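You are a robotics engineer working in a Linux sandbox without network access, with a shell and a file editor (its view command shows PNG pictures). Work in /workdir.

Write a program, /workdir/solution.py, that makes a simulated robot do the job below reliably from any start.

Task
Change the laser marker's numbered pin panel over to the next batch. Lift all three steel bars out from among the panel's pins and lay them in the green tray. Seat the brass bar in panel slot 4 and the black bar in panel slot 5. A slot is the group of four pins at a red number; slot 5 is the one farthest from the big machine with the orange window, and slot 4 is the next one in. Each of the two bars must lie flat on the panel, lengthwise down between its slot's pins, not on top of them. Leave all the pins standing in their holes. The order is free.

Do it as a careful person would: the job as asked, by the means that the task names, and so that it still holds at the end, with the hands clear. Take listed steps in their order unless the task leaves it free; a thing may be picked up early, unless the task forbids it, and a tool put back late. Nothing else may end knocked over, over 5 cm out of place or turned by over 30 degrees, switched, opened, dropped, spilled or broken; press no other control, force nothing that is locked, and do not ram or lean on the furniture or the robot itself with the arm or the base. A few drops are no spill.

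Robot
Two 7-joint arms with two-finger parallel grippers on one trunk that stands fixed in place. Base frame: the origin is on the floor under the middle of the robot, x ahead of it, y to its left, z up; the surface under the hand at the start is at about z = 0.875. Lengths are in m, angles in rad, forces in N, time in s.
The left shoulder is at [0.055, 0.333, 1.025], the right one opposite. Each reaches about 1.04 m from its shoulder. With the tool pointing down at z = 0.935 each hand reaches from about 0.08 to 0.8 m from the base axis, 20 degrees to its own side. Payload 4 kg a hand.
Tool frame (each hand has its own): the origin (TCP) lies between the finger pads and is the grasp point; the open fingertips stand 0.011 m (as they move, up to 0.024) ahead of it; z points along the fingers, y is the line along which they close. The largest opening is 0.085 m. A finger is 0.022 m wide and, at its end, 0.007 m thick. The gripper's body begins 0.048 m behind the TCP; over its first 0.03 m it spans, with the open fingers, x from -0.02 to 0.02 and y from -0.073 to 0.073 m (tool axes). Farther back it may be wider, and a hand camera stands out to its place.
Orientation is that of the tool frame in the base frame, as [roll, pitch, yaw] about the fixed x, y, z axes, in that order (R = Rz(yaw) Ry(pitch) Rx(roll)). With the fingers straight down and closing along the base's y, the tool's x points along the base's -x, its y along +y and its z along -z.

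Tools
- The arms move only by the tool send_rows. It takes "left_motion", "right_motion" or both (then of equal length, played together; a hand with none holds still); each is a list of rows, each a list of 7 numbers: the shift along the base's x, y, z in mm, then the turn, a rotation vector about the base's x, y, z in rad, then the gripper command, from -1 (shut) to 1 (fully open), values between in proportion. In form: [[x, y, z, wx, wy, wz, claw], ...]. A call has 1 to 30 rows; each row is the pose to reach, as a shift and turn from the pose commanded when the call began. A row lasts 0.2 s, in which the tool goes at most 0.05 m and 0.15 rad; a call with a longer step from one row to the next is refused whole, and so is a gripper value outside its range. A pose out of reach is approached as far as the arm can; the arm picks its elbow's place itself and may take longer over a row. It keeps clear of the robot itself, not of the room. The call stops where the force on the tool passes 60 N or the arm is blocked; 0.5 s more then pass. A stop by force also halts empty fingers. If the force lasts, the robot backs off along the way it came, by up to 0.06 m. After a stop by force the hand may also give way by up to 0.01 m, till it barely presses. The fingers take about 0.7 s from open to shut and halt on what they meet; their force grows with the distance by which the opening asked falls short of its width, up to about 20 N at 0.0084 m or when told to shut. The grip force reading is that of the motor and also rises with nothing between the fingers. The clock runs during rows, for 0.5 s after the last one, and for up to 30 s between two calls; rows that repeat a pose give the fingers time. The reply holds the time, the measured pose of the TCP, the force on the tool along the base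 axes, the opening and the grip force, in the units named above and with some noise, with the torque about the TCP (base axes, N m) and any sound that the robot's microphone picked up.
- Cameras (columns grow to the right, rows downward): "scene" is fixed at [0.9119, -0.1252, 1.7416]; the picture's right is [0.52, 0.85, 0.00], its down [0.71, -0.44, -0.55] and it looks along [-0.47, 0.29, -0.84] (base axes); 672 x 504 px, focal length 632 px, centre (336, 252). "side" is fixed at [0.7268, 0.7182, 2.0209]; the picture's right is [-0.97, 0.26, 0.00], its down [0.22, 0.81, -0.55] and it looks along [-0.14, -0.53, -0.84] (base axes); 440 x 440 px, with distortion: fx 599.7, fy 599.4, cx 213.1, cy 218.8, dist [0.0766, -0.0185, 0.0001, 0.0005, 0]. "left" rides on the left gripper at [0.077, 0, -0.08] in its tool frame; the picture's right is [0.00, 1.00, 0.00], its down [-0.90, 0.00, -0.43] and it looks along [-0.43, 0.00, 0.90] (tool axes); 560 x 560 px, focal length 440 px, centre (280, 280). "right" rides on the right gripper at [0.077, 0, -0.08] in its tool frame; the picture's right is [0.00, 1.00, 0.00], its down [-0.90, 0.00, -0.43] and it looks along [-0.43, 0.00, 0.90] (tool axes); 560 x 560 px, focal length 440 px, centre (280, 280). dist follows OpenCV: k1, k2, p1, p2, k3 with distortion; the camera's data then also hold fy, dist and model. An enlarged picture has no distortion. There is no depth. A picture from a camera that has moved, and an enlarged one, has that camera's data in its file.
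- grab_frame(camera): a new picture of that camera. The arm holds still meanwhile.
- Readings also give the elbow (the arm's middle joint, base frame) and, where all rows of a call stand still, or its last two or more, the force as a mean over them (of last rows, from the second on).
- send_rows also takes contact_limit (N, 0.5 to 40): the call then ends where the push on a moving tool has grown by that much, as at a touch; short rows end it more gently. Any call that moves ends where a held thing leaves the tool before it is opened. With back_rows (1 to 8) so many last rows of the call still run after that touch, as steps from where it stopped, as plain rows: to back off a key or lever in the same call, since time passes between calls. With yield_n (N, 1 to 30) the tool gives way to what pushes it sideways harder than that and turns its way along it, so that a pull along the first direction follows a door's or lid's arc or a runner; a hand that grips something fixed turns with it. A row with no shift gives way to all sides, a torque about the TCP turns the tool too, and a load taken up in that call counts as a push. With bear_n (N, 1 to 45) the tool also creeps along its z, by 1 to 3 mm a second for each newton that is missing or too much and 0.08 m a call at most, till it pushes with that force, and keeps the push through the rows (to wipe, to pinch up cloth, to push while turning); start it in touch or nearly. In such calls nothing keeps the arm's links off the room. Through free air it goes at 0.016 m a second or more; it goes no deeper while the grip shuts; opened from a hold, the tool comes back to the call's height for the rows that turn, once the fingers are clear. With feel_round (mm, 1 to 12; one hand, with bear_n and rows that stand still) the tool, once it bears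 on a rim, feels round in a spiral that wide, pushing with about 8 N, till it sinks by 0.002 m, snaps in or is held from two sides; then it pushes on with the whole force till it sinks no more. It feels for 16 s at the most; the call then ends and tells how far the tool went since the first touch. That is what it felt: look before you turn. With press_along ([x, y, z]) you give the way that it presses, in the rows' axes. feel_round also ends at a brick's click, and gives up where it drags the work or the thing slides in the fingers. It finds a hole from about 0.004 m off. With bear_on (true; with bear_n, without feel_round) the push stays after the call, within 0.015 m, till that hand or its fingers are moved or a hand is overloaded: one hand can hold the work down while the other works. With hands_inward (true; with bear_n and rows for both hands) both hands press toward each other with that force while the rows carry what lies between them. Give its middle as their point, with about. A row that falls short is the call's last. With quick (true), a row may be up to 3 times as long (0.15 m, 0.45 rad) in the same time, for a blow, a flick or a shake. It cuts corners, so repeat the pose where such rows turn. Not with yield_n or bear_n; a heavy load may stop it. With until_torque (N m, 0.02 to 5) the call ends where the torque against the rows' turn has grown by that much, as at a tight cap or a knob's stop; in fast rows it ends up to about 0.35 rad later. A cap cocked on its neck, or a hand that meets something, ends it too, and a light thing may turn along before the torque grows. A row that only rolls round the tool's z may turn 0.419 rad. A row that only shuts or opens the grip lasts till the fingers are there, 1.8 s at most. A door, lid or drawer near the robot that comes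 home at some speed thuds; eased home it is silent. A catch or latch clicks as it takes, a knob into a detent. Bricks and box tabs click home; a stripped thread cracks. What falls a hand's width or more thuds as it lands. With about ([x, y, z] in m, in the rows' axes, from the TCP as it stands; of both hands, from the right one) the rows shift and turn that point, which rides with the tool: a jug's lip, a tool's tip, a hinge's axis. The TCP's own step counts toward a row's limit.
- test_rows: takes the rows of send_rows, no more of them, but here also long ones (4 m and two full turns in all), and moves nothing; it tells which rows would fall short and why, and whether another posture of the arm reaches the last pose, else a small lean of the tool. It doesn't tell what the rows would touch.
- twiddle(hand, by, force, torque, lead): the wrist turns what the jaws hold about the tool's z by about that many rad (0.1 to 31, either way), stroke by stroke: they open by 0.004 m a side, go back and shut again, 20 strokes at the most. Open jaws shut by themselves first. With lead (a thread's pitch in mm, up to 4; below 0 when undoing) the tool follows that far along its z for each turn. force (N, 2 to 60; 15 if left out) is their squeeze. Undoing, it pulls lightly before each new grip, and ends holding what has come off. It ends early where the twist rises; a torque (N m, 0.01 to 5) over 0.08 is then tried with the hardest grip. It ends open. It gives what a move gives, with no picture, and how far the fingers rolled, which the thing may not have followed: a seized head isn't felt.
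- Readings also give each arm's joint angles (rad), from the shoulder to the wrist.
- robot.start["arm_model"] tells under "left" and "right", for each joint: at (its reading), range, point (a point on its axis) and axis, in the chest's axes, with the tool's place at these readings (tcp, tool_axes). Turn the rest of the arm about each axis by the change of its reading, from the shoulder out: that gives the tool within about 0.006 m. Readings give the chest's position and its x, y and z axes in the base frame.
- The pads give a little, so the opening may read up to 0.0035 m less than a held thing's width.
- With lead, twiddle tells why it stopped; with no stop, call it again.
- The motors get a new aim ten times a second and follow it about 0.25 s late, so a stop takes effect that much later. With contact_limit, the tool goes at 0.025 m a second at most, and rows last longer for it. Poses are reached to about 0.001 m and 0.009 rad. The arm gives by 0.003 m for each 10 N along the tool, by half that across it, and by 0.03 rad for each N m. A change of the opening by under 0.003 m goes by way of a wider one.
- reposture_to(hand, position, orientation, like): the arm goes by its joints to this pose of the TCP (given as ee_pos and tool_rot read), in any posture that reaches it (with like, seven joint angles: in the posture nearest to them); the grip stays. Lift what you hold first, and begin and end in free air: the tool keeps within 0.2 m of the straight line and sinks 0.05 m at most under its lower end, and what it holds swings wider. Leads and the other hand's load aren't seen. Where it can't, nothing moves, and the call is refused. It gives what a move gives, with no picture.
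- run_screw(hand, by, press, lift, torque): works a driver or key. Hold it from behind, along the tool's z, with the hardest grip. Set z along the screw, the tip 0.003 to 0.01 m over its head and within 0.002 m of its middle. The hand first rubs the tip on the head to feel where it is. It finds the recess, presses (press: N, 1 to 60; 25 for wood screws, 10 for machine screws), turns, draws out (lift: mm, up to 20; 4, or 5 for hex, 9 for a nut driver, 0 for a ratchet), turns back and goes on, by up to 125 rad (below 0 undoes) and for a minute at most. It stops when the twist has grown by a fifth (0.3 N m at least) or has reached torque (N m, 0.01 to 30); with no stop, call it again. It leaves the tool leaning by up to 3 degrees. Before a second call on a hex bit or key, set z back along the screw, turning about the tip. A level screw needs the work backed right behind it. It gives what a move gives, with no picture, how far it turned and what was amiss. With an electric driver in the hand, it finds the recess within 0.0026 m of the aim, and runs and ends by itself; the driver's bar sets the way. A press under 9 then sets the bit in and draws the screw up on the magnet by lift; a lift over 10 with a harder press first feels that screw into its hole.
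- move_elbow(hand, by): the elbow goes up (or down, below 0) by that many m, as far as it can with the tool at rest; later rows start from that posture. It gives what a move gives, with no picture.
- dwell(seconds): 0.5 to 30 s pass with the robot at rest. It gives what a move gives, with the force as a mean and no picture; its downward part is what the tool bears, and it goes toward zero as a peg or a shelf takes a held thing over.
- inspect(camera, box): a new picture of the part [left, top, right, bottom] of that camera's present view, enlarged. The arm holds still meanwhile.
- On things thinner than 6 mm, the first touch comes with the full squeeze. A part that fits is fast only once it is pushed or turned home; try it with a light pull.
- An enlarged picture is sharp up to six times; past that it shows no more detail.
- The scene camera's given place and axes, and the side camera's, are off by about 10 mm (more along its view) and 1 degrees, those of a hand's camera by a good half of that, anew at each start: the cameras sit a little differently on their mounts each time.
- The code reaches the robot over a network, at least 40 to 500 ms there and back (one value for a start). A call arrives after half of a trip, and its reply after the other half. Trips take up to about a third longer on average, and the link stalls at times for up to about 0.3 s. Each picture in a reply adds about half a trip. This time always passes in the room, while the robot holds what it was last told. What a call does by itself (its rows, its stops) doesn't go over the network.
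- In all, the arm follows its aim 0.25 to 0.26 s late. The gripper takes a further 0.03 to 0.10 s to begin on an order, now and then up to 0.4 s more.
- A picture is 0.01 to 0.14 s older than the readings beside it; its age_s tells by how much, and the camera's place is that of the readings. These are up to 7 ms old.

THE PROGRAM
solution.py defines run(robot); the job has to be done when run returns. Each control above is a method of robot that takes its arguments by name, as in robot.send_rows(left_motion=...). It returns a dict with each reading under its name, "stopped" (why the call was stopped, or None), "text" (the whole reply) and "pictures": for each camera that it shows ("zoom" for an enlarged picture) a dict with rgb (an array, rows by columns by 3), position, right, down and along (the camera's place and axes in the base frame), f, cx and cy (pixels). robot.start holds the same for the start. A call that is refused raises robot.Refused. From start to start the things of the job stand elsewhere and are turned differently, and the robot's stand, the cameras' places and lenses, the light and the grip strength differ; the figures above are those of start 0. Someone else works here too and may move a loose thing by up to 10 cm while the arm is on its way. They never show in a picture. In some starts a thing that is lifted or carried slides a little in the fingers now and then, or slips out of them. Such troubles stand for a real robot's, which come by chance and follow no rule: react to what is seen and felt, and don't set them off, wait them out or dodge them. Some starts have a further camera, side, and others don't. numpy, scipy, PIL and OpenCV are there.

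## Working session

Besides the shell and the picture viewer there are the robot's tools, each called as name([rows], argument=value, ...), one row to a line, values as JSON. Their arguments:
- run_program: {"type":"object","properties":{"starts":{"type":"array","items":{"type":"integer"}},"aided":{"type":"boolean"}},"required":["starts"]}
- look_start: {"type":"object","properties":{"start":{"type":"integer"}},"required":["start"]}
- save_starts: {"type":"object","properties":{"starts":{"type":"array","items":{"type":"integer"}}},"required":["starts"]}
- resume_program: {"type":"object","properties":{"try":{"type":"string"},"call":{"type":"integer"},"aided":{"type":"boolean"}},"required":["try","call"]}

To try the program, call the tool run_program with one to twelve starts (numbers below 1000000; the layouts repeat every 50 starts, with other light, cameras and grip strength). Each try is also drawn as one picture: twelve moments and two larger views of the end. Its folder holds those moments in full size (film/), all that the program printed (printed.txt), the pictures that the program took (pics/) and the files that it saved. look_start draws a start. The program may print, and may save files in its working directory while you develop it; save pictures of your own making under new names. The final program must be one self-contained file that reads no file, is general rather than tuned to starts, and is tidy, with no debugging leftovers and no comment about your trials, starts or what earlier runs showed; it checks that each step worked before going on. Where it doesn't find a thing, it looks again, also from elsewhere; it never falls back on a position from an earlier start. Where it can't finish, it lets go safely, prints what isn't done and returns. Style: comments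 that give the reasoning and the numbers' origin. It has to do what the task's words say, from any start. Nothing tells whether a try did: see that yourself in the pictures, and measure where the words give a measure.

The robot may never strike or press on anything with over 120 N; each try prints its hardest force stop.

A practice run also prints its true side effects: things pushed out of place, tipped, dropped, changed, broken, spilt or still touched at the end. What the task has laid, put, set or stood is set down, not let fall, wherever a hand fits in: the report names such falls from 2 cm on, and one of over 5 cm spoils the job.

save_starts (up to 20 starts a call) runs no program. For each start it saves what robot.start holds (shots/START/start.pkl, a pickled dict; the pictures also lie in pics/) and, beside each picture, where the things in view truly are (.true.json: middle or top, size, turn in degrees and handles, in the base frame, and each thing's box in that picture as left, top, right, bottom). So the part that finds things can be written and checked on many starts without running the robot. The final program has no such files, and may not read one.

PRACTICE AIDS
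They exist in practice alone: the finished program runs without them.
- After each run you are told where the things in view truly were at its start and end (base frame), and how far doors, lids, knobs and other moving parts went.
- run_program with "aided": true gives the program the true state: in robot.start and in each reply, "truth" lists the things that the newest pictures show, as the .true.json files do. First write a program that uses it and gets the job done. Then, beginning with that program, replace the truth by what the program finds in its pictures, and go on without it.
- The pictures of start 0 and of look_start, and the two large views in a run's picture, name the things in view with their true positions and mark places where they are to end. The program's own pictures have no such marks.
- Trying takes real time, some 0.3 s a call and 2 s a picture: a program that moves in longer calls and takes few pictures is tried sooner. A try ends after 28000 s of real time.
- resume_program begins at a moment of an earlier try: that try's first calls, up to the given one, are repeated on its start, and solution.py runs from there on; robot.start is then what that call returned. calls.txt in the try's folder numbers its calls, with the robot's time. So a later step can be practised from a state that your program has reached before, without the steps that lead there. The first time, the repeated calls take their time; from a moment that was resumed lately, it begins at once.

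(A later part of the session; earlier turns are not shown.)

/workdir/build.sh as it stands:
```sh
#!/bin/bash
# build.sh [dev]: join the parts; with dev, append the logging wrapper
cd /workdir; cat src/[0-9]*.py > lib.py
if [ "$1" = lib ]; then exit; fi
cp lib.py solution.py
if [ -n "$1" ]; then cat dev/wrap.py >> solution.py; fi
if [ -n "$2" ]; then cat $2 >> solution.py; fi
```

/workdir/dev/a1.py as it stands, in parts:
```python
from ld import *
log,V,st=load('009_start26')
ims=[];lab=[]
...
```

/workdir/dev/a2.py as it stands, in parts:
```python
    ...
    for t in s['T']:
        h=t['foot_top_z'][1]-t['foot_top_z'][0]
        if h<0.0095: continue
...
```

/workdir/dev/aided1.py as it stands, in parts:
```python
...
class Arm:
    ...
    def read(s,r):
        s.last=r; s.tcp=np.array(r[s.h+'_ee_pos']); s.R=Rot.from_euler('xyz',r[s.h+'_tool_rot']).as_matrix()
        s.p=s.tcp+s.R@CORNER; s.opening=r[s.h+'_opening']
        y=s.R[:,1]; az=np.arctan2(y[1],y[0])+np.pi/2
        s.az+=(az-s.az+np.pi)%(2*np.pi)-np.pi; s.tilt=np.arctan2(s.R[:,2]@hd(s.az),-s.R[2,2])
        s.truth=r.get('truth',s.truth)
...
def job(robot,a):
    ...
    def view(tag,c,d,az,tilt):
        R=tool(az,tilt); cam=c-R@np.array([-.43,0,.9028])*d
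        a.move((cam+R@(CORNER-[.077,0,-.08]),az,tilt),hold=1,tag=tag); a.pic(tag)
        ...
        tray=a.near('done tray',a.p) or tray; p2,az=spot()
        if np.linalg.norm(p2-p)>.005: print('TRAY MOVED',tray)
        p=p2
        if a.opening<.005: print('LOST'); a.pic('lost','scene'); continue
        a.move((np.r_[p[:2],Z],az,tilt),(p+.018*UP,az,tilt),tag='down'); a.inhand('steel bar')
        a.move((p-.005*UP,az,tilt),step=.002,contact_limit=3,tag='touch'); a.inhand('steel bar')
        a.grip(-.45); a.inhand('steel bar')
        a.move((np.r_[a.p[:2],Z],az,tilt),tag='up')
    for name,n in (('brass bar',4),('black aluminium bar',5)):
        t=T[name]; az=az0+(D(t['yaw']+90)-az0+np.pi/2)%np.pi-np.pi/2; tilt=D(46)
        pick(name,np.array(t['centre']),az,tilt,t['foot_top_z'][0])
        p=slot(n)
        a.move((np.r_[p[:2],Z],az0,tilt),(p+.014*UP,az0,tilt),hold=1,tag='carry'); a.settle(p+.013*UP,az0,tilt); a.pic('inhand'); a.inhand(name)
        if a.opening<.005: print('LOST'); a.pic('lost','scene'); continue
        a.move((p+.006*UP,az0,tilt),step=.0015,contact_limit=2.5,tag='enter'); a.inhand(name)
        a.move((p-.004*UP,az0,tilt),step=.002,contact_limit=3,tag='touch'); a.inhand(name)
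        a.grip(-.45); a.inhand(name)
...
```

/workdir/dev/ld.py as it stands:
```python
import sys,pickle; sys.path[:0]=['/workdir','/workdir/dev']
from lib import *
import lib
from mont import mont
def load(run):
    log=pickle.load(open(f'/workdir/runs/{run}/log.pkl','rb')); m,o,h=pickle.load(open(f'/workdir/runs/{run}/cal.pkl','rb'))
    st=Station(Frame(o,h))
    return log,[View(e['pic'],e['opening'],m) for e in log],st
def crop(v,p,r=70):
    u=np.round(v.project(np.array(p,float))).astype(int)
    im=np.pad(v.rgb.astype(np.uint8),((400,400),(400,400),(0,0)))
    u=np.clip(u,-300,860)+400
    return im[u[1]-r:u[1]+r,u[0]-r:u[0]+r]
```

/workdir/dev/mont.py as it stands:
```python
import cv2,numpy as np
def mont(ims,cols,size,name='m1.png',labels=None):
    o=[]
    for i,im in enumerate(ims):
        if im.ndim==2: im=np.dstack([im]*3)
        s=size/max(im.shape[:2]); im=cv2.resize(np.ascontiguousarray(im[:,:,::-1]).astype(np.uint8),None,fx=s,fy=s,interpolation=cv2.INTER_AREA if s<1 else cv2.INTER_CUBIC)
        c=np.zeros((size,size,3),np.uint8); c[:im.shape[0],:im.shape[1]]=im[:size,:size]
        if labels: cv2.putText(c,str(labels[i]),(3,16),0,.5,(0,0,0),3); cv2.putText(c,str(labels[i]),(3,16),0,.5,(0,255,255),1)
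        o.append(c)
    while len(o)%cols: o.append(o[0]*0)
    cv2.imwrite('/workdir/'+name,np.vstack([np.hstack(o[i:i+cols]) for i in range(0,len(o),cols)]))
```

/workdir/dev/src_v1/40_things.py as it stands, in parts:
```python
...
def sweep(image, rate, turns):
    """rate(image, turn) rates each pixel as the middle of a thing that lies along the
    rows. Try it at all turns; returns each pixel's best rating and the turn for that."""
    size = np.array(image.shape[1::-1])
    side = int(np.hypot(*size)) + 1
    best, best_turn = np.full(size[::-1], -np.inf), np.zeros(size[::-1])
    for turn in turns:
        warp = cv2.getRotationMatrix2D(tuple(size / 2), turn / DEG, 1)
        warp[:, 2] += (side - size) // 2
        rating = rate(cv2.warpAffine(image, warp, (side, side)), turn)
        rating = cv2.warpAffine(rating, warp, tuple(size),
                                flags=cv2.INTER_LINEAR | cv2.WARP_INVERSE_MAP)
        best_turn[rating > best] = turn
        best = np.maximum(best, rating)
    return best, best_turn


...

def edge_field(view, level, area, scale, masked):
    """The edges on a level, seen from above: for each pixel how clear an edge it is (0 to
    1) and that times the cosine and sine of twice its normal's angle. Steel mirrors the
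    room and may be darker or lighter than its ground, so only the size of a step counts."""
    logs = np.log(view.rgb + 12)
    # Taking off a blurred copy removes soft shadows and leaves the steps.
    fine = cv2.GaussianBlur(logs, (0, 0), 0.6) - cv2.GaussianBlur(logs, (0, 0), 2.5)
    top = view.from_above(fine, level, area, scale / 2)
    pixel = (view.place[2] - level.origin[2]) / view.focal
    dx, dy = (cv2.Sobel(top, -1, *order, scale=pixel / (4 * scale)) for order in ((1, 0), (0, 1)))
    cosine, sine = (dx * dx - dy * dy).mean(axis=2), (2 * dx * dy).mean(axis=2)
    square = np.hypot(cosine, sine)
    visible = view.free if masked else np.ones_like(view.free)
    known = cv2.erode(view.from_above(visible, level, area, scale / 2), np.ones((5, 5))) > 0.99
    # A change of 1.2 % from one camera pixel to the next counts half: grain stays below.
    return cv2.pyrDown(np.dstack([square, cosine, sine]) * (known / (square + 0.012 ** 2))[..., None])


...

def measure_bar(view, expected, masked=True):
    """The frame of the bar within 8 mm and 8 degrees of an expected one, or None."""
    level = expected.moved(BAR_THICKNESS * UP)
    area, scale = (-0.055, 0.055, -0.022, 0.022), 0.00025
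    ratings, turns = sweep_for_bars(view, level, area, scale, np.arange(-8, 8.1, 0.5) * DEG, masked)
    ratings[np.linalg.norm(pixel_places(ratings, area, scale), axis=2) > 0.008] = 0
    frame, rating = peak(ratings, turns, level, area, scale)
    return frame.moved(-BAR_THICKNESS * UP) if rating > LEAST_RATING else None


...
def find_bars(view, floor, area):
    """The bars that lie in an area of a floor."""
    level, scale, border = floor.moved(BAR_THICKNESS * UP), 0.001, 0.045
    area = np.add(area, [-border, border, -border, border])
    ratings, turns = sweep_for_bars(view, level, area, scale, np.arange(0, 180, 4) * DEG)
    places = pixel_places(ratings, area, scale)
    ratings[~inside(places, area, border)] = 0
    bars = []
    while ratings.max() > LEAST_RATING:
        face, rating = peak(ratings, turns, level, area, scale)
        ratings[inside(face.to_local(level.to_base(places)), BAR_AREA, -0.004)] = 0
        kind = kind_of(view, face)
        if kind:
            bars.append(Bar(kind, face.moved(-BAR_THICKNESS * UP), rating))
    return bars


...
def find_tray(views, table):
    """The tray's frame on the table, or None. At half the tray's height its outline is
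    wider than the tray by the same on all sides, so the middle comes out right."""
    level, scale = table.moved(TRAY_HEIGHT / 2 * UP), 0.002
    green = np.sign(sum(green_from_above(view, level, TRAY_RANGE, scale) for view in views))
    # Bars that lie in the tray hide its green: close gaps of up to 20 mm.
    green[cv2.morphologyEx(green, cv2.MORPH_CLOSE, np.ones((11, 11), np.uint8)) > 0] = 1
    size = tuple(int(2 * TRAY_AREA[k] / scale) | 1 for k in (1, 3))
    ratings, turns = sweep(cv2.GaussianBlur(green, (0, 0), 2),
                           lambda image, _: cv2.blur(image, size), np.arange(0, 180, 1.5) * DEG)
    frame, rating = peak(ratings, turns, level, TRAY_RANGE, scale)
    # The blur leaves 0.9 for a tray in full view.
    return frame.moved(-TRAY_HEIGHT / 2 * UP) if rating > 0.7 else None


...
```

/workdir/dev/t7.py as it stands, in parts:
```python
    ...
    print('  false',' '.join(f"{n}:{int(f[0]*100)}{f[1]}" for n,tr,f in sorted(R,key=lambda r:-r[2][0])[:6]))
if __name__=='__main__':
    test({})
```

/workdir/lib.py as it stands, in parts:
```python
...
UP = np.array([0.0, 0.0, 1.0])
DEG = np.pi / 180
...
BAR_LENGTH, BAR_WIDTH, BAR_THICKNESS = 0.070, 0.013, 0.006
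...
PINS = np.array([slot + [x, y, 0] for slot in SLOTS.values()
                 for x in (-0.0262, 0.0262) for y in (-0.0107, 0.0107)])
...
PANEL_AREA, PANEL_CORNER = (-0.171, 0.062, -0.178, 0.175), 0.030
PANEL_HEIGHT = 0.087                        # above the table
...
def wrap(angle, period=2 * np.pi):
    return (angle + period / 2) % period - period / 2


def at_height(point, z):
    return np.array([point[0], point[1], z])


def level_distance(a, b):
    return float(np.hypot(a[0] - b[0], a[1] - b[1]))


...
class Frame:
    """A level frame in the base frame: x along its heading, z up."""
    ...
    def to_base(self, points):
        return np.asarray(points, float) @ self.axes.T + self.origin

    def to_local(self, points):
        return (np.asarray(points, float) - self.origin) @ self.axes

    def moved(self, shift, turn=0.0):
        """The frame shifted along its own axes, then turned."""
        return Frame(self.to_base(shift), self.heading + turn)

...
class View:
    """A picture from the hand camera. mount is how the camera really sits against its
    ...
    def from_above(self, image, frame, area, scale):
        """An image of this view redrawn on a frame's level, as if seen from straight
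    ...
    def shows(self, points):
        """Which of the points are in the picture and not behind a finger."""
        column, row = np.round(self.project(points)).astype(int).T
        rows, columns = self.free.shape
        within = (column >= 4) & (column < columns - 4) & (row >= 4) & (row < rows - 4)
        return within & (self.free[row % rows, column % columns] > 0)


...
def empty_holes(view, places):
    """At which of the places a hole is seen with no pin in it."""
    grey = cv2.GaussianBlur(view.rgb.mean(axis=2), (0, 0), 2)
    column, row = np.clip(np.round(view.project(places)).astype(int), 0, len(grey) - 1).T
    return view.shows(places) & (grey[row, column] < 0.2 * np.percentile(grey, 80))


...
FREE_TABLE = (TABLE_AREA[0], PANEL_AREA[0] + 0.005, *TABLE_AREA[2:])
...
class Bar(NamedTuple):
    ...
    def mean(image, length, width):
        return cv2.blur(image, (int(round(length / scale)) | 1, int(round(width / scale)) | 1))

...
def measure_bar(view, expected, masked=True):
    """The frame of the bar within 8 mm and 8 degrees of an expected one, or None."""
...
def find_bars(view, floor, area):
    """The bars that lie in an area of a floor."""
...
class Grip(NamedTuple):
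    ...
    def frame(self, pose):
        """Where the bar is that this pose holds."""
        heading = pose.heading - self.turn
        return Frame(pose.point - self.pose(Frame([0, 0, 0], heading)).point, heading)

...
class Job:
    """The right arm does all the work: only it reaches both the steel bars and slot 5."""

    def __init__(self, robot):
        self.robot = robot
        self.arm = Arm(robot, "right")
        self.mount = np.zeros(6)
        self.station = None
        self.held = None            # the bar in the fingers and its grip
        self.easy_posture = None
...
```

View /workdir/m1.png

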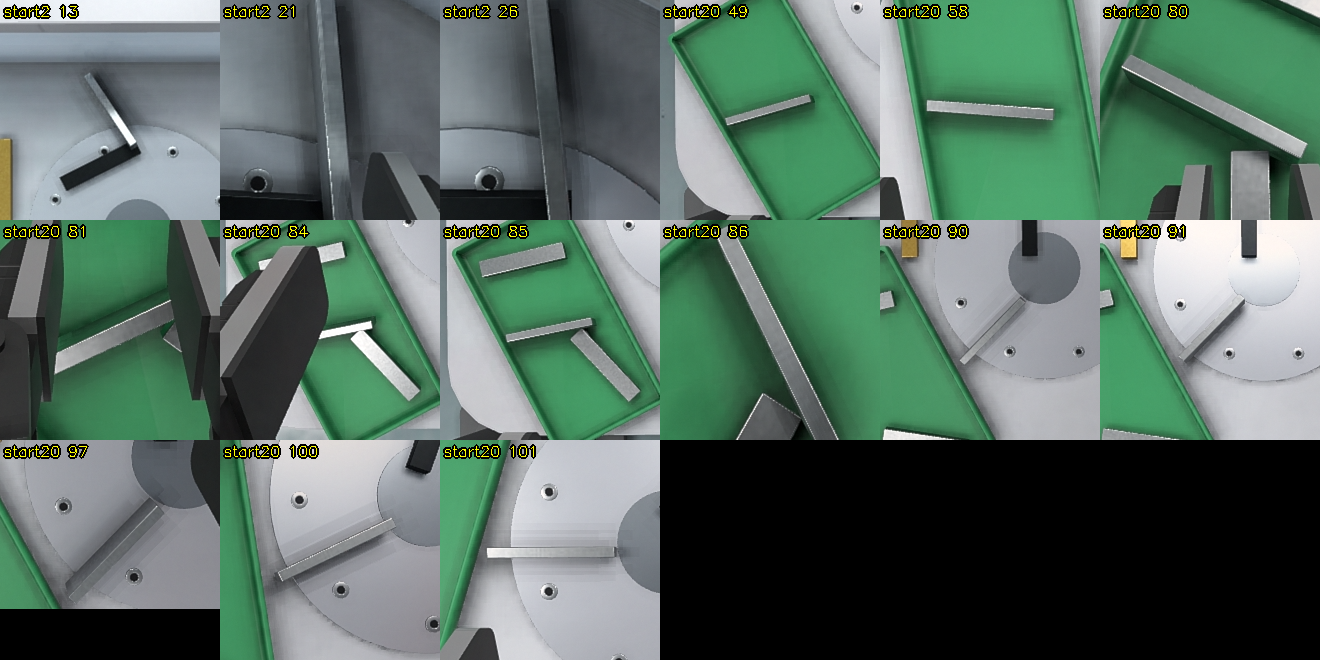

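```bash
cd /workdir/dev && cat > ev.py <<'E'
from ld import *
import time,multiprocessing as mp
cv2.setNumThreads(1)
def cases():
    S=pickle.load(open('set.pkl','rb')); seen=set(); true=[]; full=[]
    # brass on edge from an unaided run
    log=pickle.load(open('/workdir/runs/009_start26/log.pkl','rb')); m,o,h=pickle.load(open('/workdir/runs/009_start26/cal.pkl','rb'))
    for i in (111,118): S.append(dict(run='009_start26',i=i,pic=log[i]['pic'],opening=.085,mount=m,panel=(o,h),T=[dict(name='brass bar',centre=[.467,.244,.881],yaw=25,tilt=90,foot_top_z=[.875,.888])],part=1))
    for i in (69,71,76): S.append(dict(run='009_start26',i=i,pic=log[i]['pic'],opening=.085,mount=m,panel=(o,h),T=[dict(name='steel bar',centre=[.5412,.108,.879],yaw=140,tilt=2,foot_top_z=[.875,.883])],part=1))
    for s in S:
        v=View(s['pic'],s['opening'],s['mount']); panel=Frame(*s['panel']); cam=tuple(np.round(panel.to_local(v.place)/.03))
        s['hover']=s['opening']<.08
        for t in s['T']:
            f=Frame(t['centre'],(t['yaw']+90)*DEG); key=(s['run'],cam,tuple(np.round(np.array(t['centre'])/.01)),t['tilt'])
            if key in seen or not v.shows(f.to_base([[-.04,0,0],[0,0,0],[.04,0,0]])).all(): continue
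            onpanel=t['centre'][2]>.95; d=v.place-t['centre']; off=np.degrees(np.arctan2(np.hypot(*d[:2]),d[2]))
            if off>33 or (not s['hover'] and not onpanel and panel.to_local(v.place)[0]>-.15): continue
            if s['hover'] and level_distance(v.place,t['centre'])>.09: continue
            seen.add(key); true.append((s,t))
        if not s['hover'] and not s.get('part') and (s['run'],cam) not in seen: seen.add((s['run'],cam)); full.append(s)
    return true,full
def one_true(a):
    s,t=a; v=View(s['pic'],s['opening'],s['mount']); st=Frame(*s['panel']); c=np.array(t['centre'])
    floor=st if c[2]>.95 else st.moved((0.002-PANEL_HEIGHT)*UP)
    f=Frame(at_height(c,floor.origin[2]),(t['yaw']+90)*DEG)
    h=t['foot_top_z'][1]-t['foot_top_z'][0]
    cls=('edge' if h>.0095 else t['name'][:5]+('P' if c[2]>.95 else 'T' if t['foot_top_z'][0]<.8785 else 'Y'))
    if s['hover']:
        lib.LEAST_RATING=-1; r=[]; o=lib.peak
        lib.peak=lambda *a:(r.append(o(*a)),r[-1])[1]
        g=lib.measure_bar(v,Frame(at_height(f.origin,max(t['foot_top_z'][0],floor.origin[2]-.002))+[.001,.002,0],f.heading+.03)); lib.peak=o
        return 'H'+cls,r[-1][1],f.to_local(g.origin)[:2]*1000,wrap(g.heading-f.heading,np.pi)/DEG,s['run'],s['i']
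    x,y,_=floor.to_local(c); lib.LEAST_RATING=.03
    b=lib.find_bars(v,floor,(x-.006,x+.006,y-.006,y+.006))
    if not b: return cls,0,np.zeros(2),0,s['run'],s['i']
    return cls,b[0].rating,f.to_local(b[0].frame.origin)[:2]*1000,wrap(b[0].frame.heading-f.heading,np.pi)/DEG,s['run'],s['i']
def one_full(s):
    v=View(s['pic'],s['opening'],s['mount']); st=Frame(*s['panel']); lib.LEAST_RATING=.08
    p=st.to_local(v.place)[0]>-.2
    b=lib.find_bars(v,st,PANEL_AREA) if p else lib.find_bars(v,st.moved((0.002-PANEL_HEIGHT)*UP),FREE_TABLE)
    b=[x for x in b if not any(level_distance(x.frame.origin,t['centre'])<.010 for t in s['T'])]
    return (b[0].rating,np.round(st.to_local(b[0].frame.origin),3).tolist(),round((b[0].frame.heading-st.heading)/DEG),s['run'],s['i']) if b else (0,)
def main(step=3,dofull=True):
    true,full=cases(); t=time.time()
    with mp.Pool(2) as P:
        R=P.map(one_true,true); F=P.map(one_full,full[::step]) if dofull else []
    for c in sorted({r[0] for r in R}):
        q=sorted([r for r in R if r[0]==c],key=lambda r:r[1]); x=np.array([r[1] for r in q]); e=np.abs([[*r[2],r[3]] for r in q if r[1]>.2] or [[0,0,0]])
        print(f"{c:8s} n{len(q):3d} min/10/50 {x[0]:.2f} {np.percentile(x,10):.2f} {np.median(x):.2f} err90 {np.round(np.percentile(e,90,axis=0),1)} max {np.round(e.max(0),1)}",[(r[4][2:].replace('_start','s'),r[5],round(r[1],2)) for r in q[:3]])
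    for f in sorted(F,key=lambda f:-f[0])[:6]: print('false',round(f[0],2),f[1:])
    print(len(true),len(F),round(time.time()-t),'s')
if __name__=='__main__': main()
E
python ev.py
```

```text
HblackP  n  5 min/10/50 0.69 0.70 0.73 err90 [1.1 1.1 0.5] max [1.1 1.4 0.7] [('0s26', 111, 0.69), ('0s0', 72, 0.71), ('0s20', 119, 0.73)]
HblackT  n  5 min/10/50 0.71 0.72 0.74 err90 [0.9 1.9 1.5] max [1.1 2.1 1.7] [('0s5', 70, 0.71), ('0s0', 70, 0.73), ('0s14', 65, 0.74)]
HbrassP  n  5 min/10/50 0.60 0.62 0.67 err90 [1.  0.9 0.6] max [1.1 1.1 0.8] [('0s26', 108, 0.6), ('0s20', 116, 0.64), ('0s0', 36, 0.67)]
HbrassT  n  6 min/10/50 0.68 0.68 0.70 err90 [0.9 1.2 0.3] max [1.1 1.2 0.3] [('0s20', 114, 0.68), ('0s0', 30, 0.69), ('0s5', 61, 0.69)]
Hedge    n  4 min/10/50 0.00 0.00 0.01 err90 [0. 0. 0.] max [0 0 0] [('0s20', 80, 0.0), ('0s2', 21, 0.01), ('0s20', 86, 0.01)]
HsteelP  n 22 min/10/50 0.37 0.45 0.51 err90 [1.3 1.3 0.8] max [1.9 2.1 0.8] [('0s26', 10, 0.37), ('0s26', 62, 0.39), ('0s26', 92, 0.45)]
HsteelT  n  4 min/10/50 0.25 0.26 0.30 err90 [2.  1.2 1.6] max [2.5 1.2 1.8] [('0s14', 39, 0.25), ('0s14', 39, 0.29), ('0s14', 85, 0.32)]
HsteelY  n 28 min/10/50 0.56 0.62 0.68 err90 [1.6 1.4 1.2] max [1.8 1.7 1.7] [('0s20', 102, 0.56), ('0s5', 48, 0.61), ('0s26', 105, 0.61)]
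blackP   n  6 min/10/50 0.46 0.50 0.57 err90 [1.5 1.5 0.1] max [2.  2.  0.1] [('0s14', 73, 0.46), ('0s0', 74, 0.54), ('0s14', 69, 0.57)]
blackT   n 31 min/10/50 0.38 0.52 0.57 err90 [2.  2.  1.9] max [3.  2.  2.1] [('0s26', 30, 0.38), ('0s26', 27, 0.4), ('0s14', 34, 0.52)]
brassP   n  8 min/10/50 0.48 0.48 0.52 err90 [1.3 1.  0. ] max [2.  1.  0.1] [('0s26', 113, 0.48), ('0s0', 42, 0.48), ('0s0', 33, 0.5)]
brassT   n 25 min/10/50 0.51 0.53 0.59 err90 [2.  2.  0.1] max [3.  3.  0.1] [('0s20', 25, 0.51), ('0s20', 44, 0.53), ('0s26', 8, 0.53)]
edge     n 12 min/10/50 0.00 0.06 0.13 err90 [ 2.   2.  78.3] max [ 2.2  2.2 85.1] [('0s20', 84, 0), ('0s20', 91, 0.06), ('0s20', 100, 0.08)]
steelP   n 41 min/10/50 0.17 0.23 0.34 err90 [1.  2.  1.9] max [3.  3.  2.1] [('0s26', 82, 0.17), ('0s26', 22, 0.21), ('0s26', 24, 0.22)]
steelT   n 12 min/10/50 0.07 0.10 0.17 err90 [2.1 0.9 3. ] max [2.9 1.  3. ] [('0s14', 26, 0.07), ('0s14', 35, 0.09), ('0s14', 32, 0.11)]
steelY   n 80 min/10/50 0.04 0.38 0.48 err90 [2.2 2.1 2. ] max [3.4 3.5 5. ] [('0s0', 62, 0.04), ('0s26', 115, 0.32), ('0s26', 76, 0.34)]
false 0.14 ([-0.253, 0.006, -0.085], 0, '010_start20', 26)
false 0.09 ([-0.268, -0.061, -0.085], 120, '010_start14', 33)
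false 0.08 ([-0.236, -0.19, -0.085], 96, '010_start14', 8)
false 0.08 ([-0.04, -0.007, 0.0], 164, '010_start20', 20)
false 0 ()
false 0 ()
294 29 108 s
```

```bash
cd /workdir/dev && cat > a3.py <<'E'
from ev import *
true,full=cases()
pick=[('010_start14',26),('010_start14',35),('010_start14',8+16),('009_start26',69),('009_start26',76),('010_start20',91),('010_start20',49),('010_start26',82),('010_start26',22),('010_start2',21)]
ims=[];lab=[]
def field(view,level,area,scale,k):
    logs=np.log(view.rgb+12)
    fine=cv2.GaussianBlur(logs,(0,0),0.6)-cv2.GaussianBlur(logs,(0,0),2.5)
    top=view.from_above(fine,level,area,scale/2); pixel=(view.place[2]-level.origin[2])/view.focal
    dx,dy=(cv2.Sobel(top,-1,*o,scale=pixel/(4*scale)) for o in ((1,0),(0,1)))
    c,s=(dx*dx-dy*dy).mean(2),(2*dx*dy).mean(2); q=np.hypot(c,s)
    n=int(3*pixel/(scale/2))*2+1
    d=q+.012**2+k*cv2.dilate(q,cv2.getStructuringElement(cv2.MORPH_ELLIPSE,(n,n)))
    return np.dstack([q,c,s])/d[...,None]
rows=[]
for s,t in true:
    if (s['run'],s['i']) in pick and t['name'][0]=='s' and (t['foot_top_z'][1]-t['foot_top_z'][0]>.0095 or t['foot_top_z'][0]<.8785 or s['run']=='010_start26' and t['centre'][2]>.95):
        pick.remove((s['run'],s['i']))
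        v=View(s['pic'],s['opening'],s['mount']); f=Frame(at_height(t['centre'],t['foot_top_z'][1]),(t['yaw']+90)*DEG); A=(-.052,.052,-.017,.017)
        r=[v.from_above(v.rgb,f,A,.00025)]
        for k in (0,.25):
            F=field(v,f,A,.0005,k); sides=np.maximum(-3*F[...,1]-2*F[...,0],0); ends=np.maximum(2*F[...,1]-F[...,0],0)
            r.append(np.dstack([sides,ends,ends])*255)
        rows.append(np.hstack(r))
cv2.imwrite('/workdir/m1.png',np.vstack(rows)[:,:,::-1])
E
python a3.py
```

```text
[ WARN:0@4.461] global loadsave.cpp:1063 imwrite_ Unsupported depth image for selected encoder is fallbacked to CV_8U.
```

View /workdir/m1.png

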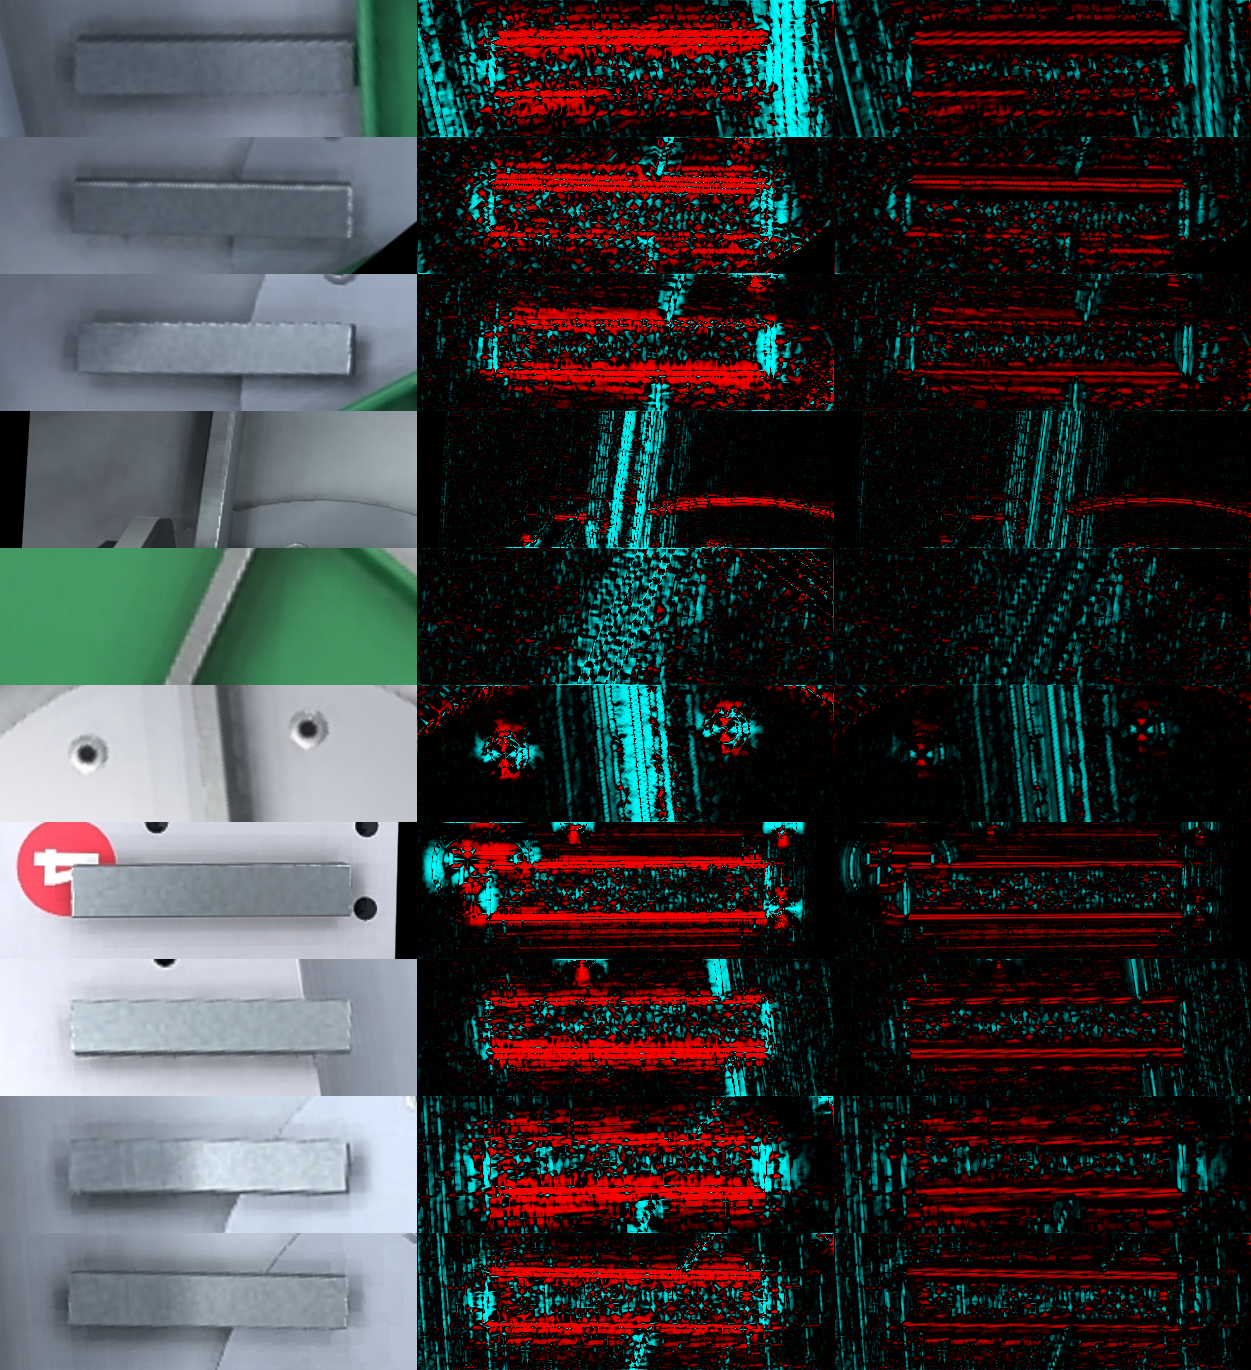

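```bash
cd /workdir && python - <<'E'
p='src/40_things.py'; s=open(p).read()
a=s.index('def edge_field'); b=s.index('def measure_bar')
s=s[:a]+'''def fine_detail(view, level, area, scale, masked):
    """A top view of the steps in brightness and colour. Taking a blurred copy off the
    picture's logarithm removes the light's strength and soft shadows."""
    logs = np.log(view.rgb + 12)
    fine = cv2.GaussianBlur(logs, (0, 0), 0.6) - cv2.GaussianBlur(logs, (0, 0), P['dog'])
    if masked:
        fine *= cv2.GaussianBlur(view.free, (0, 0), 1.5)[..., None]
    return cv2.pyrDown(view.from_above(fine, level, area, scale / 2))


def edges_along_rows(detail, run, pixel):
    """How clearly each place lies on an edge along the rows, from 0 to 1. Steel mirrors the
    room and may be darker or lighter than its ground, so only the size of a step counts.
    Averaging over run removes the grain; both run and a camera pixel are in rows."""
    smooth = cv2.blur(detail, (int(run) | 1, 1))
    along, across = (cv2.transform(cv2.Sobel(smooth, -1, *order, ksize=1) ** 2, np.full((1, 3), 1 / 3))
                     for order in ((1, 0), (0, 1)))
    # A step of 1.2 % between camera pixels counts half; so does one that runs 14 degrees
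    # askew, or that has half the strength of another close by.
    nearby = cv2.dilate(across, np.ones((2 * int(3 * pixel) + 1, 1), np.uint8))
    return across / (across + (P['eps'] / max(pixel, 1)) ** 2 + P['lam'] * along + P['k'] * nearby)


P = dict(dog=2.5, eps=0.012, lam=16, k=0.25, run=0.007, cont=0.5, inner=0.5, tol=0.001, etol=0.002)


def sweep_for_bars(view, level, area, scale, turns, masked=True):
    """Rate the places on a level as the middle of a bar's upper face: two long edges that
    end together, and an edge across at the ends. Seen aslant, or lying on its narrow
    side, a bar shows other widths than its own; lying higher, it looks longer."""
    pixel = (view.place[2] - level.origin[2]) / view.focal / scale

    def window(length, width):
        return int(round(length / scale)) | 1, int(round(width / scale)) | 1

    def mean(image, length, width):
        return cv2.blur(image, window(length, width))

    def loosely(image, length, width):
        """The best value close by, but rather the one right here."""
        return 0.8 * cv2.dilate(image, np.ones(window(length, width)[::-1], np.uint8)) + 0.2 * image

    def either_side(image, distance, axis):
        return [np.roll(image, sign * int(round(distance / scale)), axis) for sign in (1, -1)]

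    def rate(detail):
        sides = edges_along_rows(detail, P['run'] / scale, pixel)
        ends = edges_along_rows(cv2.transpose(detail), 0.003 / scale, pixel).T
        thirds = loosely(mean(sides, 0.022, 0), 0, 2 * P['tol'])
        edge = np.minimum(thirds, np.minimum(*either_side(thirds, 0.023, 1)))
        edge -= P['cont'] * sum(either_side(mean(sides, 0.012, 0.002), 0.046, 1))
        ratings = []
        for width in (BAR_THICKNESS, 0.010, BAR_WIDTH, 0.016):
            end = loosely(mean(ends, 0, width - 0.002), 2 * P['etol'], 0)
            end = sum(either_side(end, BAR_LENGTH / 2 + 0.001, 1)) / 2
            rating = np.sqrt(np.maximum(np.minimum(*either_side(edge, width / 2, 0)) * end, 0))
            ratings.append(rating - P['inner'] * mean(sides, 0.060, width - 0.006))
        return np.max(ratings, axis=0)

    return sweep(fine_detail(view, level, area, scale, masked), rate, turns)


'''+s[b:]
s=s.replace('rating = rate(cv2.warpAffine(image, warp, (side, side)), turn)','rating = rate(cv2.warpAffine(image, warp, (side, side)))').replace('"""rate(image, turn) rates','"""rate(image) rates').replace('lambda image, _: cv2.blur','lambda image: cv2.blur')
open(p,'w').write(s)
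p='dev/ev.py'; s=open(p).read()
s=s.replace("""    if s['hover']:
        lib.LEAST""","""    if cls=='edge' and s['hover']:
        x,y,_=floor.to_local(c); lib.LEAST_RATING=.03; b=lib.find_bars(v,floor,(x-.008,x+.008,y-.008,y+.008))
        if b: f=Frame(f.origin,b[0].frame.heading)
    if s['hover']:
        lib.LEAST""").replace("if __name__=='__main__': main()","""if __name__=='__main__':
    for a in sys.argv[1:]:
        k,v=a.split('='); lib.P[k]=float(v)
    main()""")
open(p,'w').write(s)
E
./build.sh lib && cd dev && python ev.py
```

```text
HblackP  n  5 min/10/50 0.64 0.64 0.66 err90 [0.9 1.3 0.5] max [1.1 1.4 0.7] [('0s14', 67, 0.64), ('0s0', 72, 0.65), ('0s26', 111, 0.66)]
HblackT  n  5 min/10/50 0.63 0.63 0.63 err90 [1.  1.4 0.2] max [1.1 1.9 0.2] [('0s14', 65, 0.63), ('0s0', 70, 0.63), ('0s5', 70, 0.63)]
HbrassP  n  5 min/10/50 0.60 0.60 0.62 err90 [1.8 0.9 0.3] max [1.8 0.9 0.3] [('0s0', 52, 0.6), ('0s26', 108, 0.61), ('0s0', 69, 0.62)]
HbrassT  n  6 min/10/50 0.60 0.60 0.62 err90 [1.  1.  0.3] max [1.4 1.2 0.3] [('0s14', 62, 0.6), ('0s26', 106, 0.6), ('0s20', 114, 0.61)]
Hedge    n  4 min/10/50 0.41 0.41 0.53 err90 [1.4 2.7 7.1] max [1.4 2.7 9.2] [('0s2', 26, 0.41), ('0s2', 21, 0.42), ('0s20', 80, 0.65)]
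HsteelP  n 22 min/10/50 0.50 0.58 0.63 err90 [2.1 1.4 0.3] max [2.6 2.  0.7] [('0s26', 10, 0.5), ('0s5', 43, 0.57), ('0s26', 77, 0.57)]
HsteelT  n  4 min/10/50 0.54 0.55 0.60 err90 [2.3 1.2 0.6] max [2.5 1.3 0.8] [('0s14', 39, 0.54), ('0s14', 85, 0.6), ('0s20', 111, 0.61)]
HsteelY  n 28 min/10/50 0.59 0.60 0.64 err90 [1.5 1.1 0.4] max [1.9 1.3 0.7] [('0s26', 103, 0.59), ('0s20', 102, 0.59), ('0s5', 17, 0.59)]
blackP   n  6 min/10/50 0.44 0.51 0.61 err90 [3.5 1.5 0.1] max [5.  2.  0.1] [('0s14', 73, 0.44), ('0s5', 74, 0.58), ('0s20', 121, 0.59)]
blackT   n 31 min/10/50 0.46 0.50 0.56 err90 [2.2 1.4 1.9] max [3.  2.  2.1] [('0s2', 9, 0.46), ('0s5', 47, 0.47), ('0s2', 8, 0.49)]
brassP   n  8 min/10/50 0.47 0.48 0.55 err90 [2. 1. 0.] max [2.  1.  0.1] [('0s0', 42, 0.47), ('0s0', 43, 0.48), ('0s14', 72, 0.51)]
brassT   n 25 min/10/50 0.42 0.45 0.53 err90 [3.  2.  0.1] max [4.  3.  0.1] [('0s5', 8, 0.42), ('0s14', 8, 0.44), ('0s2', 8, 0.44)]
edge     n 12 min/10/50 0.00 0.29 0.40 err90 [ 2.2  3.  85.1] max [ 3.7  3.6 85.1] [('0s20', 84, 0), ('0s20', 91, 0.29), ('0s20', 58, 0.33)]
steelP   n 41 min/10/50 0.36 0.42 0.48 err90 [2.  1.1 2.1] max [3.  2.  2.1] [('0s26', 21, 0.36), ('0s26', 22, 0.38), ('0s26', 21, 0.41)]
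steelT   n 12 min/10/50 0.37 0.38 0.42 err90 [3.  1.1 2. ] max [3.4 1.4 3. ] [('0s20', 109, 0.37), ('9s26', 71, 0.37), ('0s14', 13, 0.39)]
steelY   n 80 min/10/50 0.19 0.46 0.53 err90 [2.8 1.8 2. ] max [5.1 2.2 2.1] [('0s0', 62, 0.19), ('0s5', 51, 0.43), ('0s5', 31, 0.44)]
false 0.28 ([-0.242, -0.221, -0.085], 0, '010_start0', 9)
false 0.28 ([-0.262, -0.004, -0.085], 0, '010_start14', 8)
false 0.27 ([-0.247, 0.212, -0.085], 0, '010_start2', 9)
false 0.25 ([0.007, 0.171, 0.0], 0, '010_start20', 51)
false 0.25 ([0.01, 0.171, 0.0], 0, '010_start26', 22)
false 0.25 ([-0.421, -0.227, -0.085], 0, '010_start26', 28)
294 29 294 s
```

```bash
cd /workdir && python - <<'E'
p='src/40_things.py'; s=open(p).read()
s=s.replace('''    side = int(np.hypot(*size)) + 1
''','').replace('''        warp[:, 2] += (side - size) // 2
        rating = rate(cv2.warpAffine(image, warp, (side, side)))
''','''        turned_size = (np.abs(warp[:, :2]) @ size).astype(int)
        warp[:, 2] += (turned_size - size) // 2
        rating = rate(cv2.warpAffine(image, warp, tuple(turned_size)))
''').replace('''    best, best_turn = np.full(size[::-1], -np.inf), np.zeros(size[::-1])
''','''    best, best_turn = np.full(size[::-1], -1, np.float32), np.zeros(size[::-1])
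''')
a=s.index('    def loosely'); b=s.index('    return sweep(fine_detail')
s=s[:a]+'''    def either_side(image, distance, axis):
        return [np.roll(image, sign * int(round(distance / scale)), axis) for sign in (1, -1)]

    def rate(detail):
        sides = edges_along_rows(detail, P['run'] / scale, pixel)
        ends = edges_along_rows(cv2.transpose(detail), 0.003 / scale, pixel).T
        ends = cv2.GaussianBlur(ends, (0, 0), P['etol'] / scale)
        # Each third of an edge has to show, within 1 mm of its line.
        thirds = mean(sides, 0.022, 0)
        loose = cv2.dilate(thirds, np.ones(window(0, 2 * P['tol'])[::-1], np.uint8))
        thirds = 0.8 * loose + 0.2 * thirds
        edge = np.minimum(thirds, np.minimum(*either_side(thirds, 0.023, 1)))
        edge -= P['cont'] * sum(either_side(loose, 0.050, 1))
        ratings = []
        for widths in ([BAR_THICKNESS], [0.010, BAR_WIDTH, 0.016]):
            end = mean(ends, 0, widths[0] - 0.002)
            end = np.max([sum(either_side(end, BAR_LENGTH / 2 * size, 1)) for size in (1, 1.04, 1.08)], axis=0)
            both = np.max([np.minimum(*either_side(edge, width / 2, 0)) for width in widths], axis=0)
            ratings.append(np.sqrt(np.maximum(both, 0) * end / 2)
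                           - P['inner'] * mean(sides, 0.060, widths[0] - 0.006))
        return np.maximum(*ratings)

'''+s[b:]
s=s.replace("etol=0.002","etol=0.0007")
s=s.replace("np.arange(0, 180, 4) * DEG","np.arange(0, 180, 5) * DEG")
open(p,'w').write(s)
p='dev/ev.py'; s=open(p).read()
s=s.replace("[(r[4][2:].replace('_start','s'),r[5],round(r[1],2)) for r in q[:3]])","[(r[4][2:].replace('_start','s'),r[5],round(r[1],2)) for r in q[:2]])")
s=s.replace("""    for c in sorted({r[0] for r in R}):""","""    R=[({'Hb':'Hcol','bl':'col','br':'col'}.get(r[0][:2],r[0]),*r[1:]) for r in R]
    for c in sorted({r[0] for r in R}):""").replace("[:6]: print('false',round(f[0],2),f[1:])","[:4]: print('false',round(f[0],2),f[1:])")
open(p,'w').write(s)
E
./build.sh lib && cd dev && python ev.py && python ev.py eps=0.02
```

```text
Hcol     n 21 min/10/50 0.43 0.43 0.47 err90 [1.1 1.2 0.3] max [2.3 1.9 0.7] [('0s26', 108, 0.43), ('0s5', 70, 0.43)]
Hedge    n  4 min/10/50 0.27 0.28 0.36 err90 [3.7 2.8 2. ] max [4.4 2.9 2.3] [('0s2', 21, 0.27), ('0s2', 26, 0.28)]
HsteelP  n 22 min/10/50 0.31 0.39 0.45 err90 [1.3 1.6 0.7] max [3.4 1.9 1.2] [('0s26', 10, 0.31), ('0s5', 43, 0.39)]
HsteelT  n  4 min/10/50 0.36 0.37 0.43 err90 [3.3 1.  0.6] max [3.3 1.3 0.8] [('0s14', 39, 0.36), ('0s20', 111, 0.42)]
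HsteelY  n 28 min/10/50 0.39 0.40 0.46 err90 [4.5 1.2 0.7] max [5.  1.3 0.7] [('0s26', 103, 0.39), ('0s20', 102, 0.39)]
col      n 70 min/10/50 0.37 0.41 0.49 err90 [2.  2.  1.9] max [3. 3. 2.] [('0s0', 42, 0.37), ('0s2', 9, 0.38)]
edge     n 12 min/10/50 0.00 0.25 0.34 err90 [ 1.7  3.  84.1] max [ 2.2  3.6 84.1] [('0s20', 84, 0), ('0s20', 91, 0.25)]
steelP   n 41 min/10/50 0.30 0.34 0.42 err90 [3.  2.  1.9] max [4.  3.  3.1] [('0s26', 21, 0.3), ('0s26', 21, 0.31)]
steelT   n 12 min/10/50 0.30 0.32 0.35 err90 [2.6 1.7 1. ] max [3.  5.1 1. ] [('0s20', 109, 0.3), ('0s14', 26, 0.32)]
steelY   n 80 min/10/50 0.14 0.40 0.45 err90 [2.8 1.9 2.9] max [4.9 2.6 3.1] [('0s0', 62, 0.14), ('0s5', 51, 0.37)]
false 0.17 ([-0.242, -0.221, -0.085], 0, '010_start0', 9)
false 0 ()
false 0 ()
false 0 ()
294 29 118 s
Hcol     n 21 min/10/50 0.46 0.47 0.50 err90 [1.1 1.2 0.3] max [1.1 1.9 0.7] [('0s26', 108, 0.46), ('0s26', 109, 0.47)]
Hedge    n  4 min/10/50 0.29 0.29 0.38 err90 [3.5 2.6 2. ] max [4.4 2.7 2.3] [('0s2', 21, 0.29), ('0s2', 26, 0.3)]
HsteelP  n 22 min/10/50 0.32 0.42 0.46 err90 [1.3 1.8 0.3] max [1.6 2.4 0.7] [('0s26', 10, 0.32), ('0s26', 92, 0.41)]
HsteelT  n  4 min/10/50 0.40 0.42 0.46 err90 [3.1 1.5 0.8] max [3.8 1.6 0.8] [('0s14', 39, 0.4), ('0s14', 85, 0.46)]
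HsteelY  n 28 min/10/50 0.43 0.45 0.49 err90 [2.6 1.1 0.4] max [4.8 1.5 0.7] [('0s20', 102, 0.43), ('0s26', 103, 0.43)]
col      n 70 min/10/50 0.39 0.43 0.51 err90 [2.  2.  1.9] max [3. 3. 2.] [('0s0', 42, 0.39), ('0s2', 9, 0.39)]
edge     n 12 min/10/50 0.00 0.24 0.34 err90 [ 1.4  2.2 84.1] max [ 1.9  3.6 84.1] [('0s20', 84, 0), ('0s20', 91, 0.24)]
steelP   n 41 min/10/50 0.31 0.34 0.41 err90 [3.  1.9 1.9] max [4.  3.  3.1] [('0s26', 82, 0.31), ('0s26', 21, 0.31)]
steelT   n 12 min/10/50 0.29 0.31 0.34 err90 [2.9 1.7 1. ] max [2.9 5.1 1. ] [('9s26', 69, 0.29), ('0s14', 26, 0.31)]
steelY   n 80 min/10/50 0.12 0.40 0.46 err90 [2.5 1.8 2.9] max [4.9 2.2 3.1] [('0s0', 62, 0.12), ('0s5', 51, 0.38)]
false 0.17 ([-0.242, -0.221, -0.085], 0, '010_start0', 9)
false 0.16 ([-0.253, -0.221, -0.085], 0, '010_start2', 9)
false 0 ()
false 0 ()
294 29 158 s/workdir/lib.py:459: RuntimeWarning: invalid value encountered in sqrt
  ratings.append(np.sqrt(np.maximum(both, 0) * end / 2)
/workdir/lib.py:459: RuntimeWarning: invalid value encountered in sqrt
  ratings.append(np.sqrt(np.maximum(both, 0) * end / 2)
/workdir/lib.py:459: RuntimeWarning: invalid value encountered in sqrt
  ratings.append(np.sqrt(np.maximum(both, 0) * end / 2)
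/workdir/lib.py:459: RuntimeWarning: invalid value encountered in sqrt
  ratings.append(np.sqrt(np.maximum(both, 0) * end / 2)
```

```bash
cd /workdir && python - <<'E'
p='src/40_things.py'; s=open(p).read()
s=s.replace("end = np.max([sum(either_side(end, BAR_LENGTH / 2 * size, 1)) for size in (1, 1.04, 1.08)], axis=0)",
"end = np.max([weight * sum(either_side(end, BAR_LENGTH / 2 * size, 1))\n                          for size, weight in ((1, 1), (1.04, 0.8), (1.08, 0.65))], axis=0)")
s=s.replace("np.sqrt(np.maximum(both, 0) * end / 2)","np.sqrt(np.maximum(both * end / 2, 0))").replace("eps=0.012","eps=0.018")
open(p,'w').write(s)
E
sed -i 's/\[:4\]: print/[:5]: print/' dev/ev.py; ./build.sh lib && cd dev && python ev.py && python ev.py cont=0.75 | tail -12
```

```text
Hcol     n 21 min/10/50 0.45 0.46 0.50 err90 [1.1 1.2 0.3] max [1.1 1.9 0.7] [('0s26', 108, 0.45), ('0s26', 109, 0.46)]
Hedge    n  4 min/10/50 0.27 0.27 0.34 err90 [1.7 2.8 2. ] max [2.  2.9 2.3] [('0s2', 21, 0.27), ('0s2', 26, 0.27)]
HsteelP  n 22 min/10/50 0.32 0.41 0.46 err90 [1.3 1.8 0.3] max [1.6 2.4 0.8] [('0s26', 10, 0.32), ('0s26', 92, 0.41)]
HsteelT  n  4 min/10/50 0.39 0.40 0.44 err90 [1.4 1.5 0.8] max [1.6 1.6 0.8] [('0s14', 39, 0.39), ('0s14', 85, 0.42)]
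HsteelY  n 28 min/10/50 0.42 0.44 0.48 err90 [1.7 1.1 0.7] max [2.  1.5 0.7] [('0s20', 102, 0.42), ('0s26', 103, 0.42)]
col      n 70 min/10/50 0.38 0.42 0.49 err90 [2.  2.  1.9] max [3. 3. 3.] [('0s0', 42, 0.38), ('0s2', 9, 0.39)]
edge     n 12 min/10/50 0.00 0.22 0.32 err90 [ 1.7  3.7 84.1] max [ 2.2  4.4 84.1] [('0s20', 84, 0), ('0s20', 101, 0.22)]
steelP   n 41 min/10/50 0.31 0.34 0.40 err90 [3.  1.9 1.9] max [3.1 2.  3.1] [('0s26', 21, 0.31), ('0s26', 82, 0.31)]
steelT   n 12 min/10/50 0.29 0.31 0.34 err90 [2.6 1.7 1. ] max [2.9 5.1 1. ] [('9s26', 69, 0.29), ('0s14', 26, 0.31)]
steelY   n 80 min/10/50 0.11 0.40 0.45 err90 [1.9 1.9 2.9] max [3.9 2.2 3.1] [('0s0', 62, 0.11), ('0s5', 51, 0.37)]
false 0.29 ([-0.275, 0.007, -0.085], 0, '010_start14', 33)
false 0.19 ([-0.056, -0.139, 0.0], 20, '010_start20', 20)
false 0.18 ([-0.253, -0.005, -0.085], 0, '010_start20', 26)
false 0.18 ([-0.051, 0.132, 0.0], 0, '010_start26', 22)
false 0.17 ([-0.051, 0.132, 0.0], 0, '010_start20', 51)
294 29 144 s
HsteelY  n 28 min/10/50 0.37 0.42 0.47 err90 [1.7 1.1 0.7] max [2.  1.5 0.7] [('0s26', 103, 0.37), ('0s20', 102, 0.39)]
col      n 70 min/10/50 0.35 0.41 0.49 err90 [2.  2.  1.9] max [3. 3. 3.] [('0s2', 9, 0.35), ('0s0', 42, 0.35)]
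edge     n 12 min/10/50 0.00 0.19 0.30 err90 [ 1.8  3.8 84.1] max [ 2.2  4.4 84.1] [('0s20', 84, 0), ('0s20', 101, 0.19)]
steelP   n 41 min/10/50 0.29 0.31 0.39 err90 [3.  2.  1.9] max [3.  2.  3.1] [('0s26', 21, 0.29), ('0s5', 6, 0.3)]
steelT   n 12 min/10/50 0.29 0.29 0.32 err90 [2.9 1.7 1. ] max [3.  5.1 1. ] [('9s26', 69, 0.29), ('0s20', 109, 0.29)]
steelY   n 80 min/10/50 0.09 0.38 0.43 err90 [1.7 1.9 3. ] max [3.9 2.9 3.1] [('0s0', 62, 0.09), ('0s5', 51, 0.36)]
false 0.19 ([-0.056, -0.139, 0.0], 20, '010_start20', 20)
false 0.18 ([-0.253, -0.005, -0.085], 0, '010_start20', 26)
false 0.18 ([-0.051, 0.132, 0.0], 0, '010_start26', 22)
false 0.16 ([-0.051, 0.132, 0.0], 0, '010_start20', 51)
false 0.15 ([-0.051, 0.132, 0.0], 0, '010_start14', 27)
294 29 144 s
```

```bash
cd /workdir && grep -h ' test ' runs/010_start*/trace.txt runs/009_start*/trace.txt | grep -i 'short' | cut -c1-330 | awk 'NR%3==1' | head -8; grep -h -B3 'test.*short' runs/010_start5/trace.txt | head -4 | cut -c1-170; cat > dev/a4.py <<'E'
from ld import *
log,V,st=load('009_start14'); ims=[];lab=[]
P=st.panel.to_base(PINS)
for i,v in enumerate(V):
    if log[i]['opening']>.08 and st.panel.to_local(v.place)[0]>-.05:
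        for k in np.flatnonzero(empty_holes(v,P)): ims.append(crop(v,P[k],40)); lab.append(f"{i} {k}")
print(lab); mont(ims[:6],6,200,'m1.png',lab)
E
cd dev; python a4.py
```

```text
218 test right hand would fall short: row 5, 6 (row 5: joint 1 at its end (1 is at the shoulder); short by 0.085 m and 0.0 rad; another posture of the arm reaches the last pose)
221 test right hand would fall short: row 5, 6 (row 5: joint 1 at its end (1 is at the shoulder); short by 0.075 m and 0.0 rad; another posture of the arm reaches the last pose)
224 test right hand would fall short: row 5, 6 (row 5: joint 1 at its end (1 is at the shoulder); short by 0.076 m and 0.0 rad; another posture of the arm reaches the last pose)
217 pic 60
# measure_bar [V F([0.5405, -0.2459, 0.8803],67.4) True] -> F([0.5401, -0.2444, 0.8803],67.4)
# see_lying [F([0.5405, -0.2459, 0.8803],67.4) 0.0070 0.1047] -> F([0.5401, -0.2444, 0.8803],67.4)
218 test right hand would fall short: row 5, 6 (row 5: joint 1 at its end (1 is at the shoulder); short by 0.085 m and 0.0 rad; another posture of the arm reaches the las
['25 15']
```

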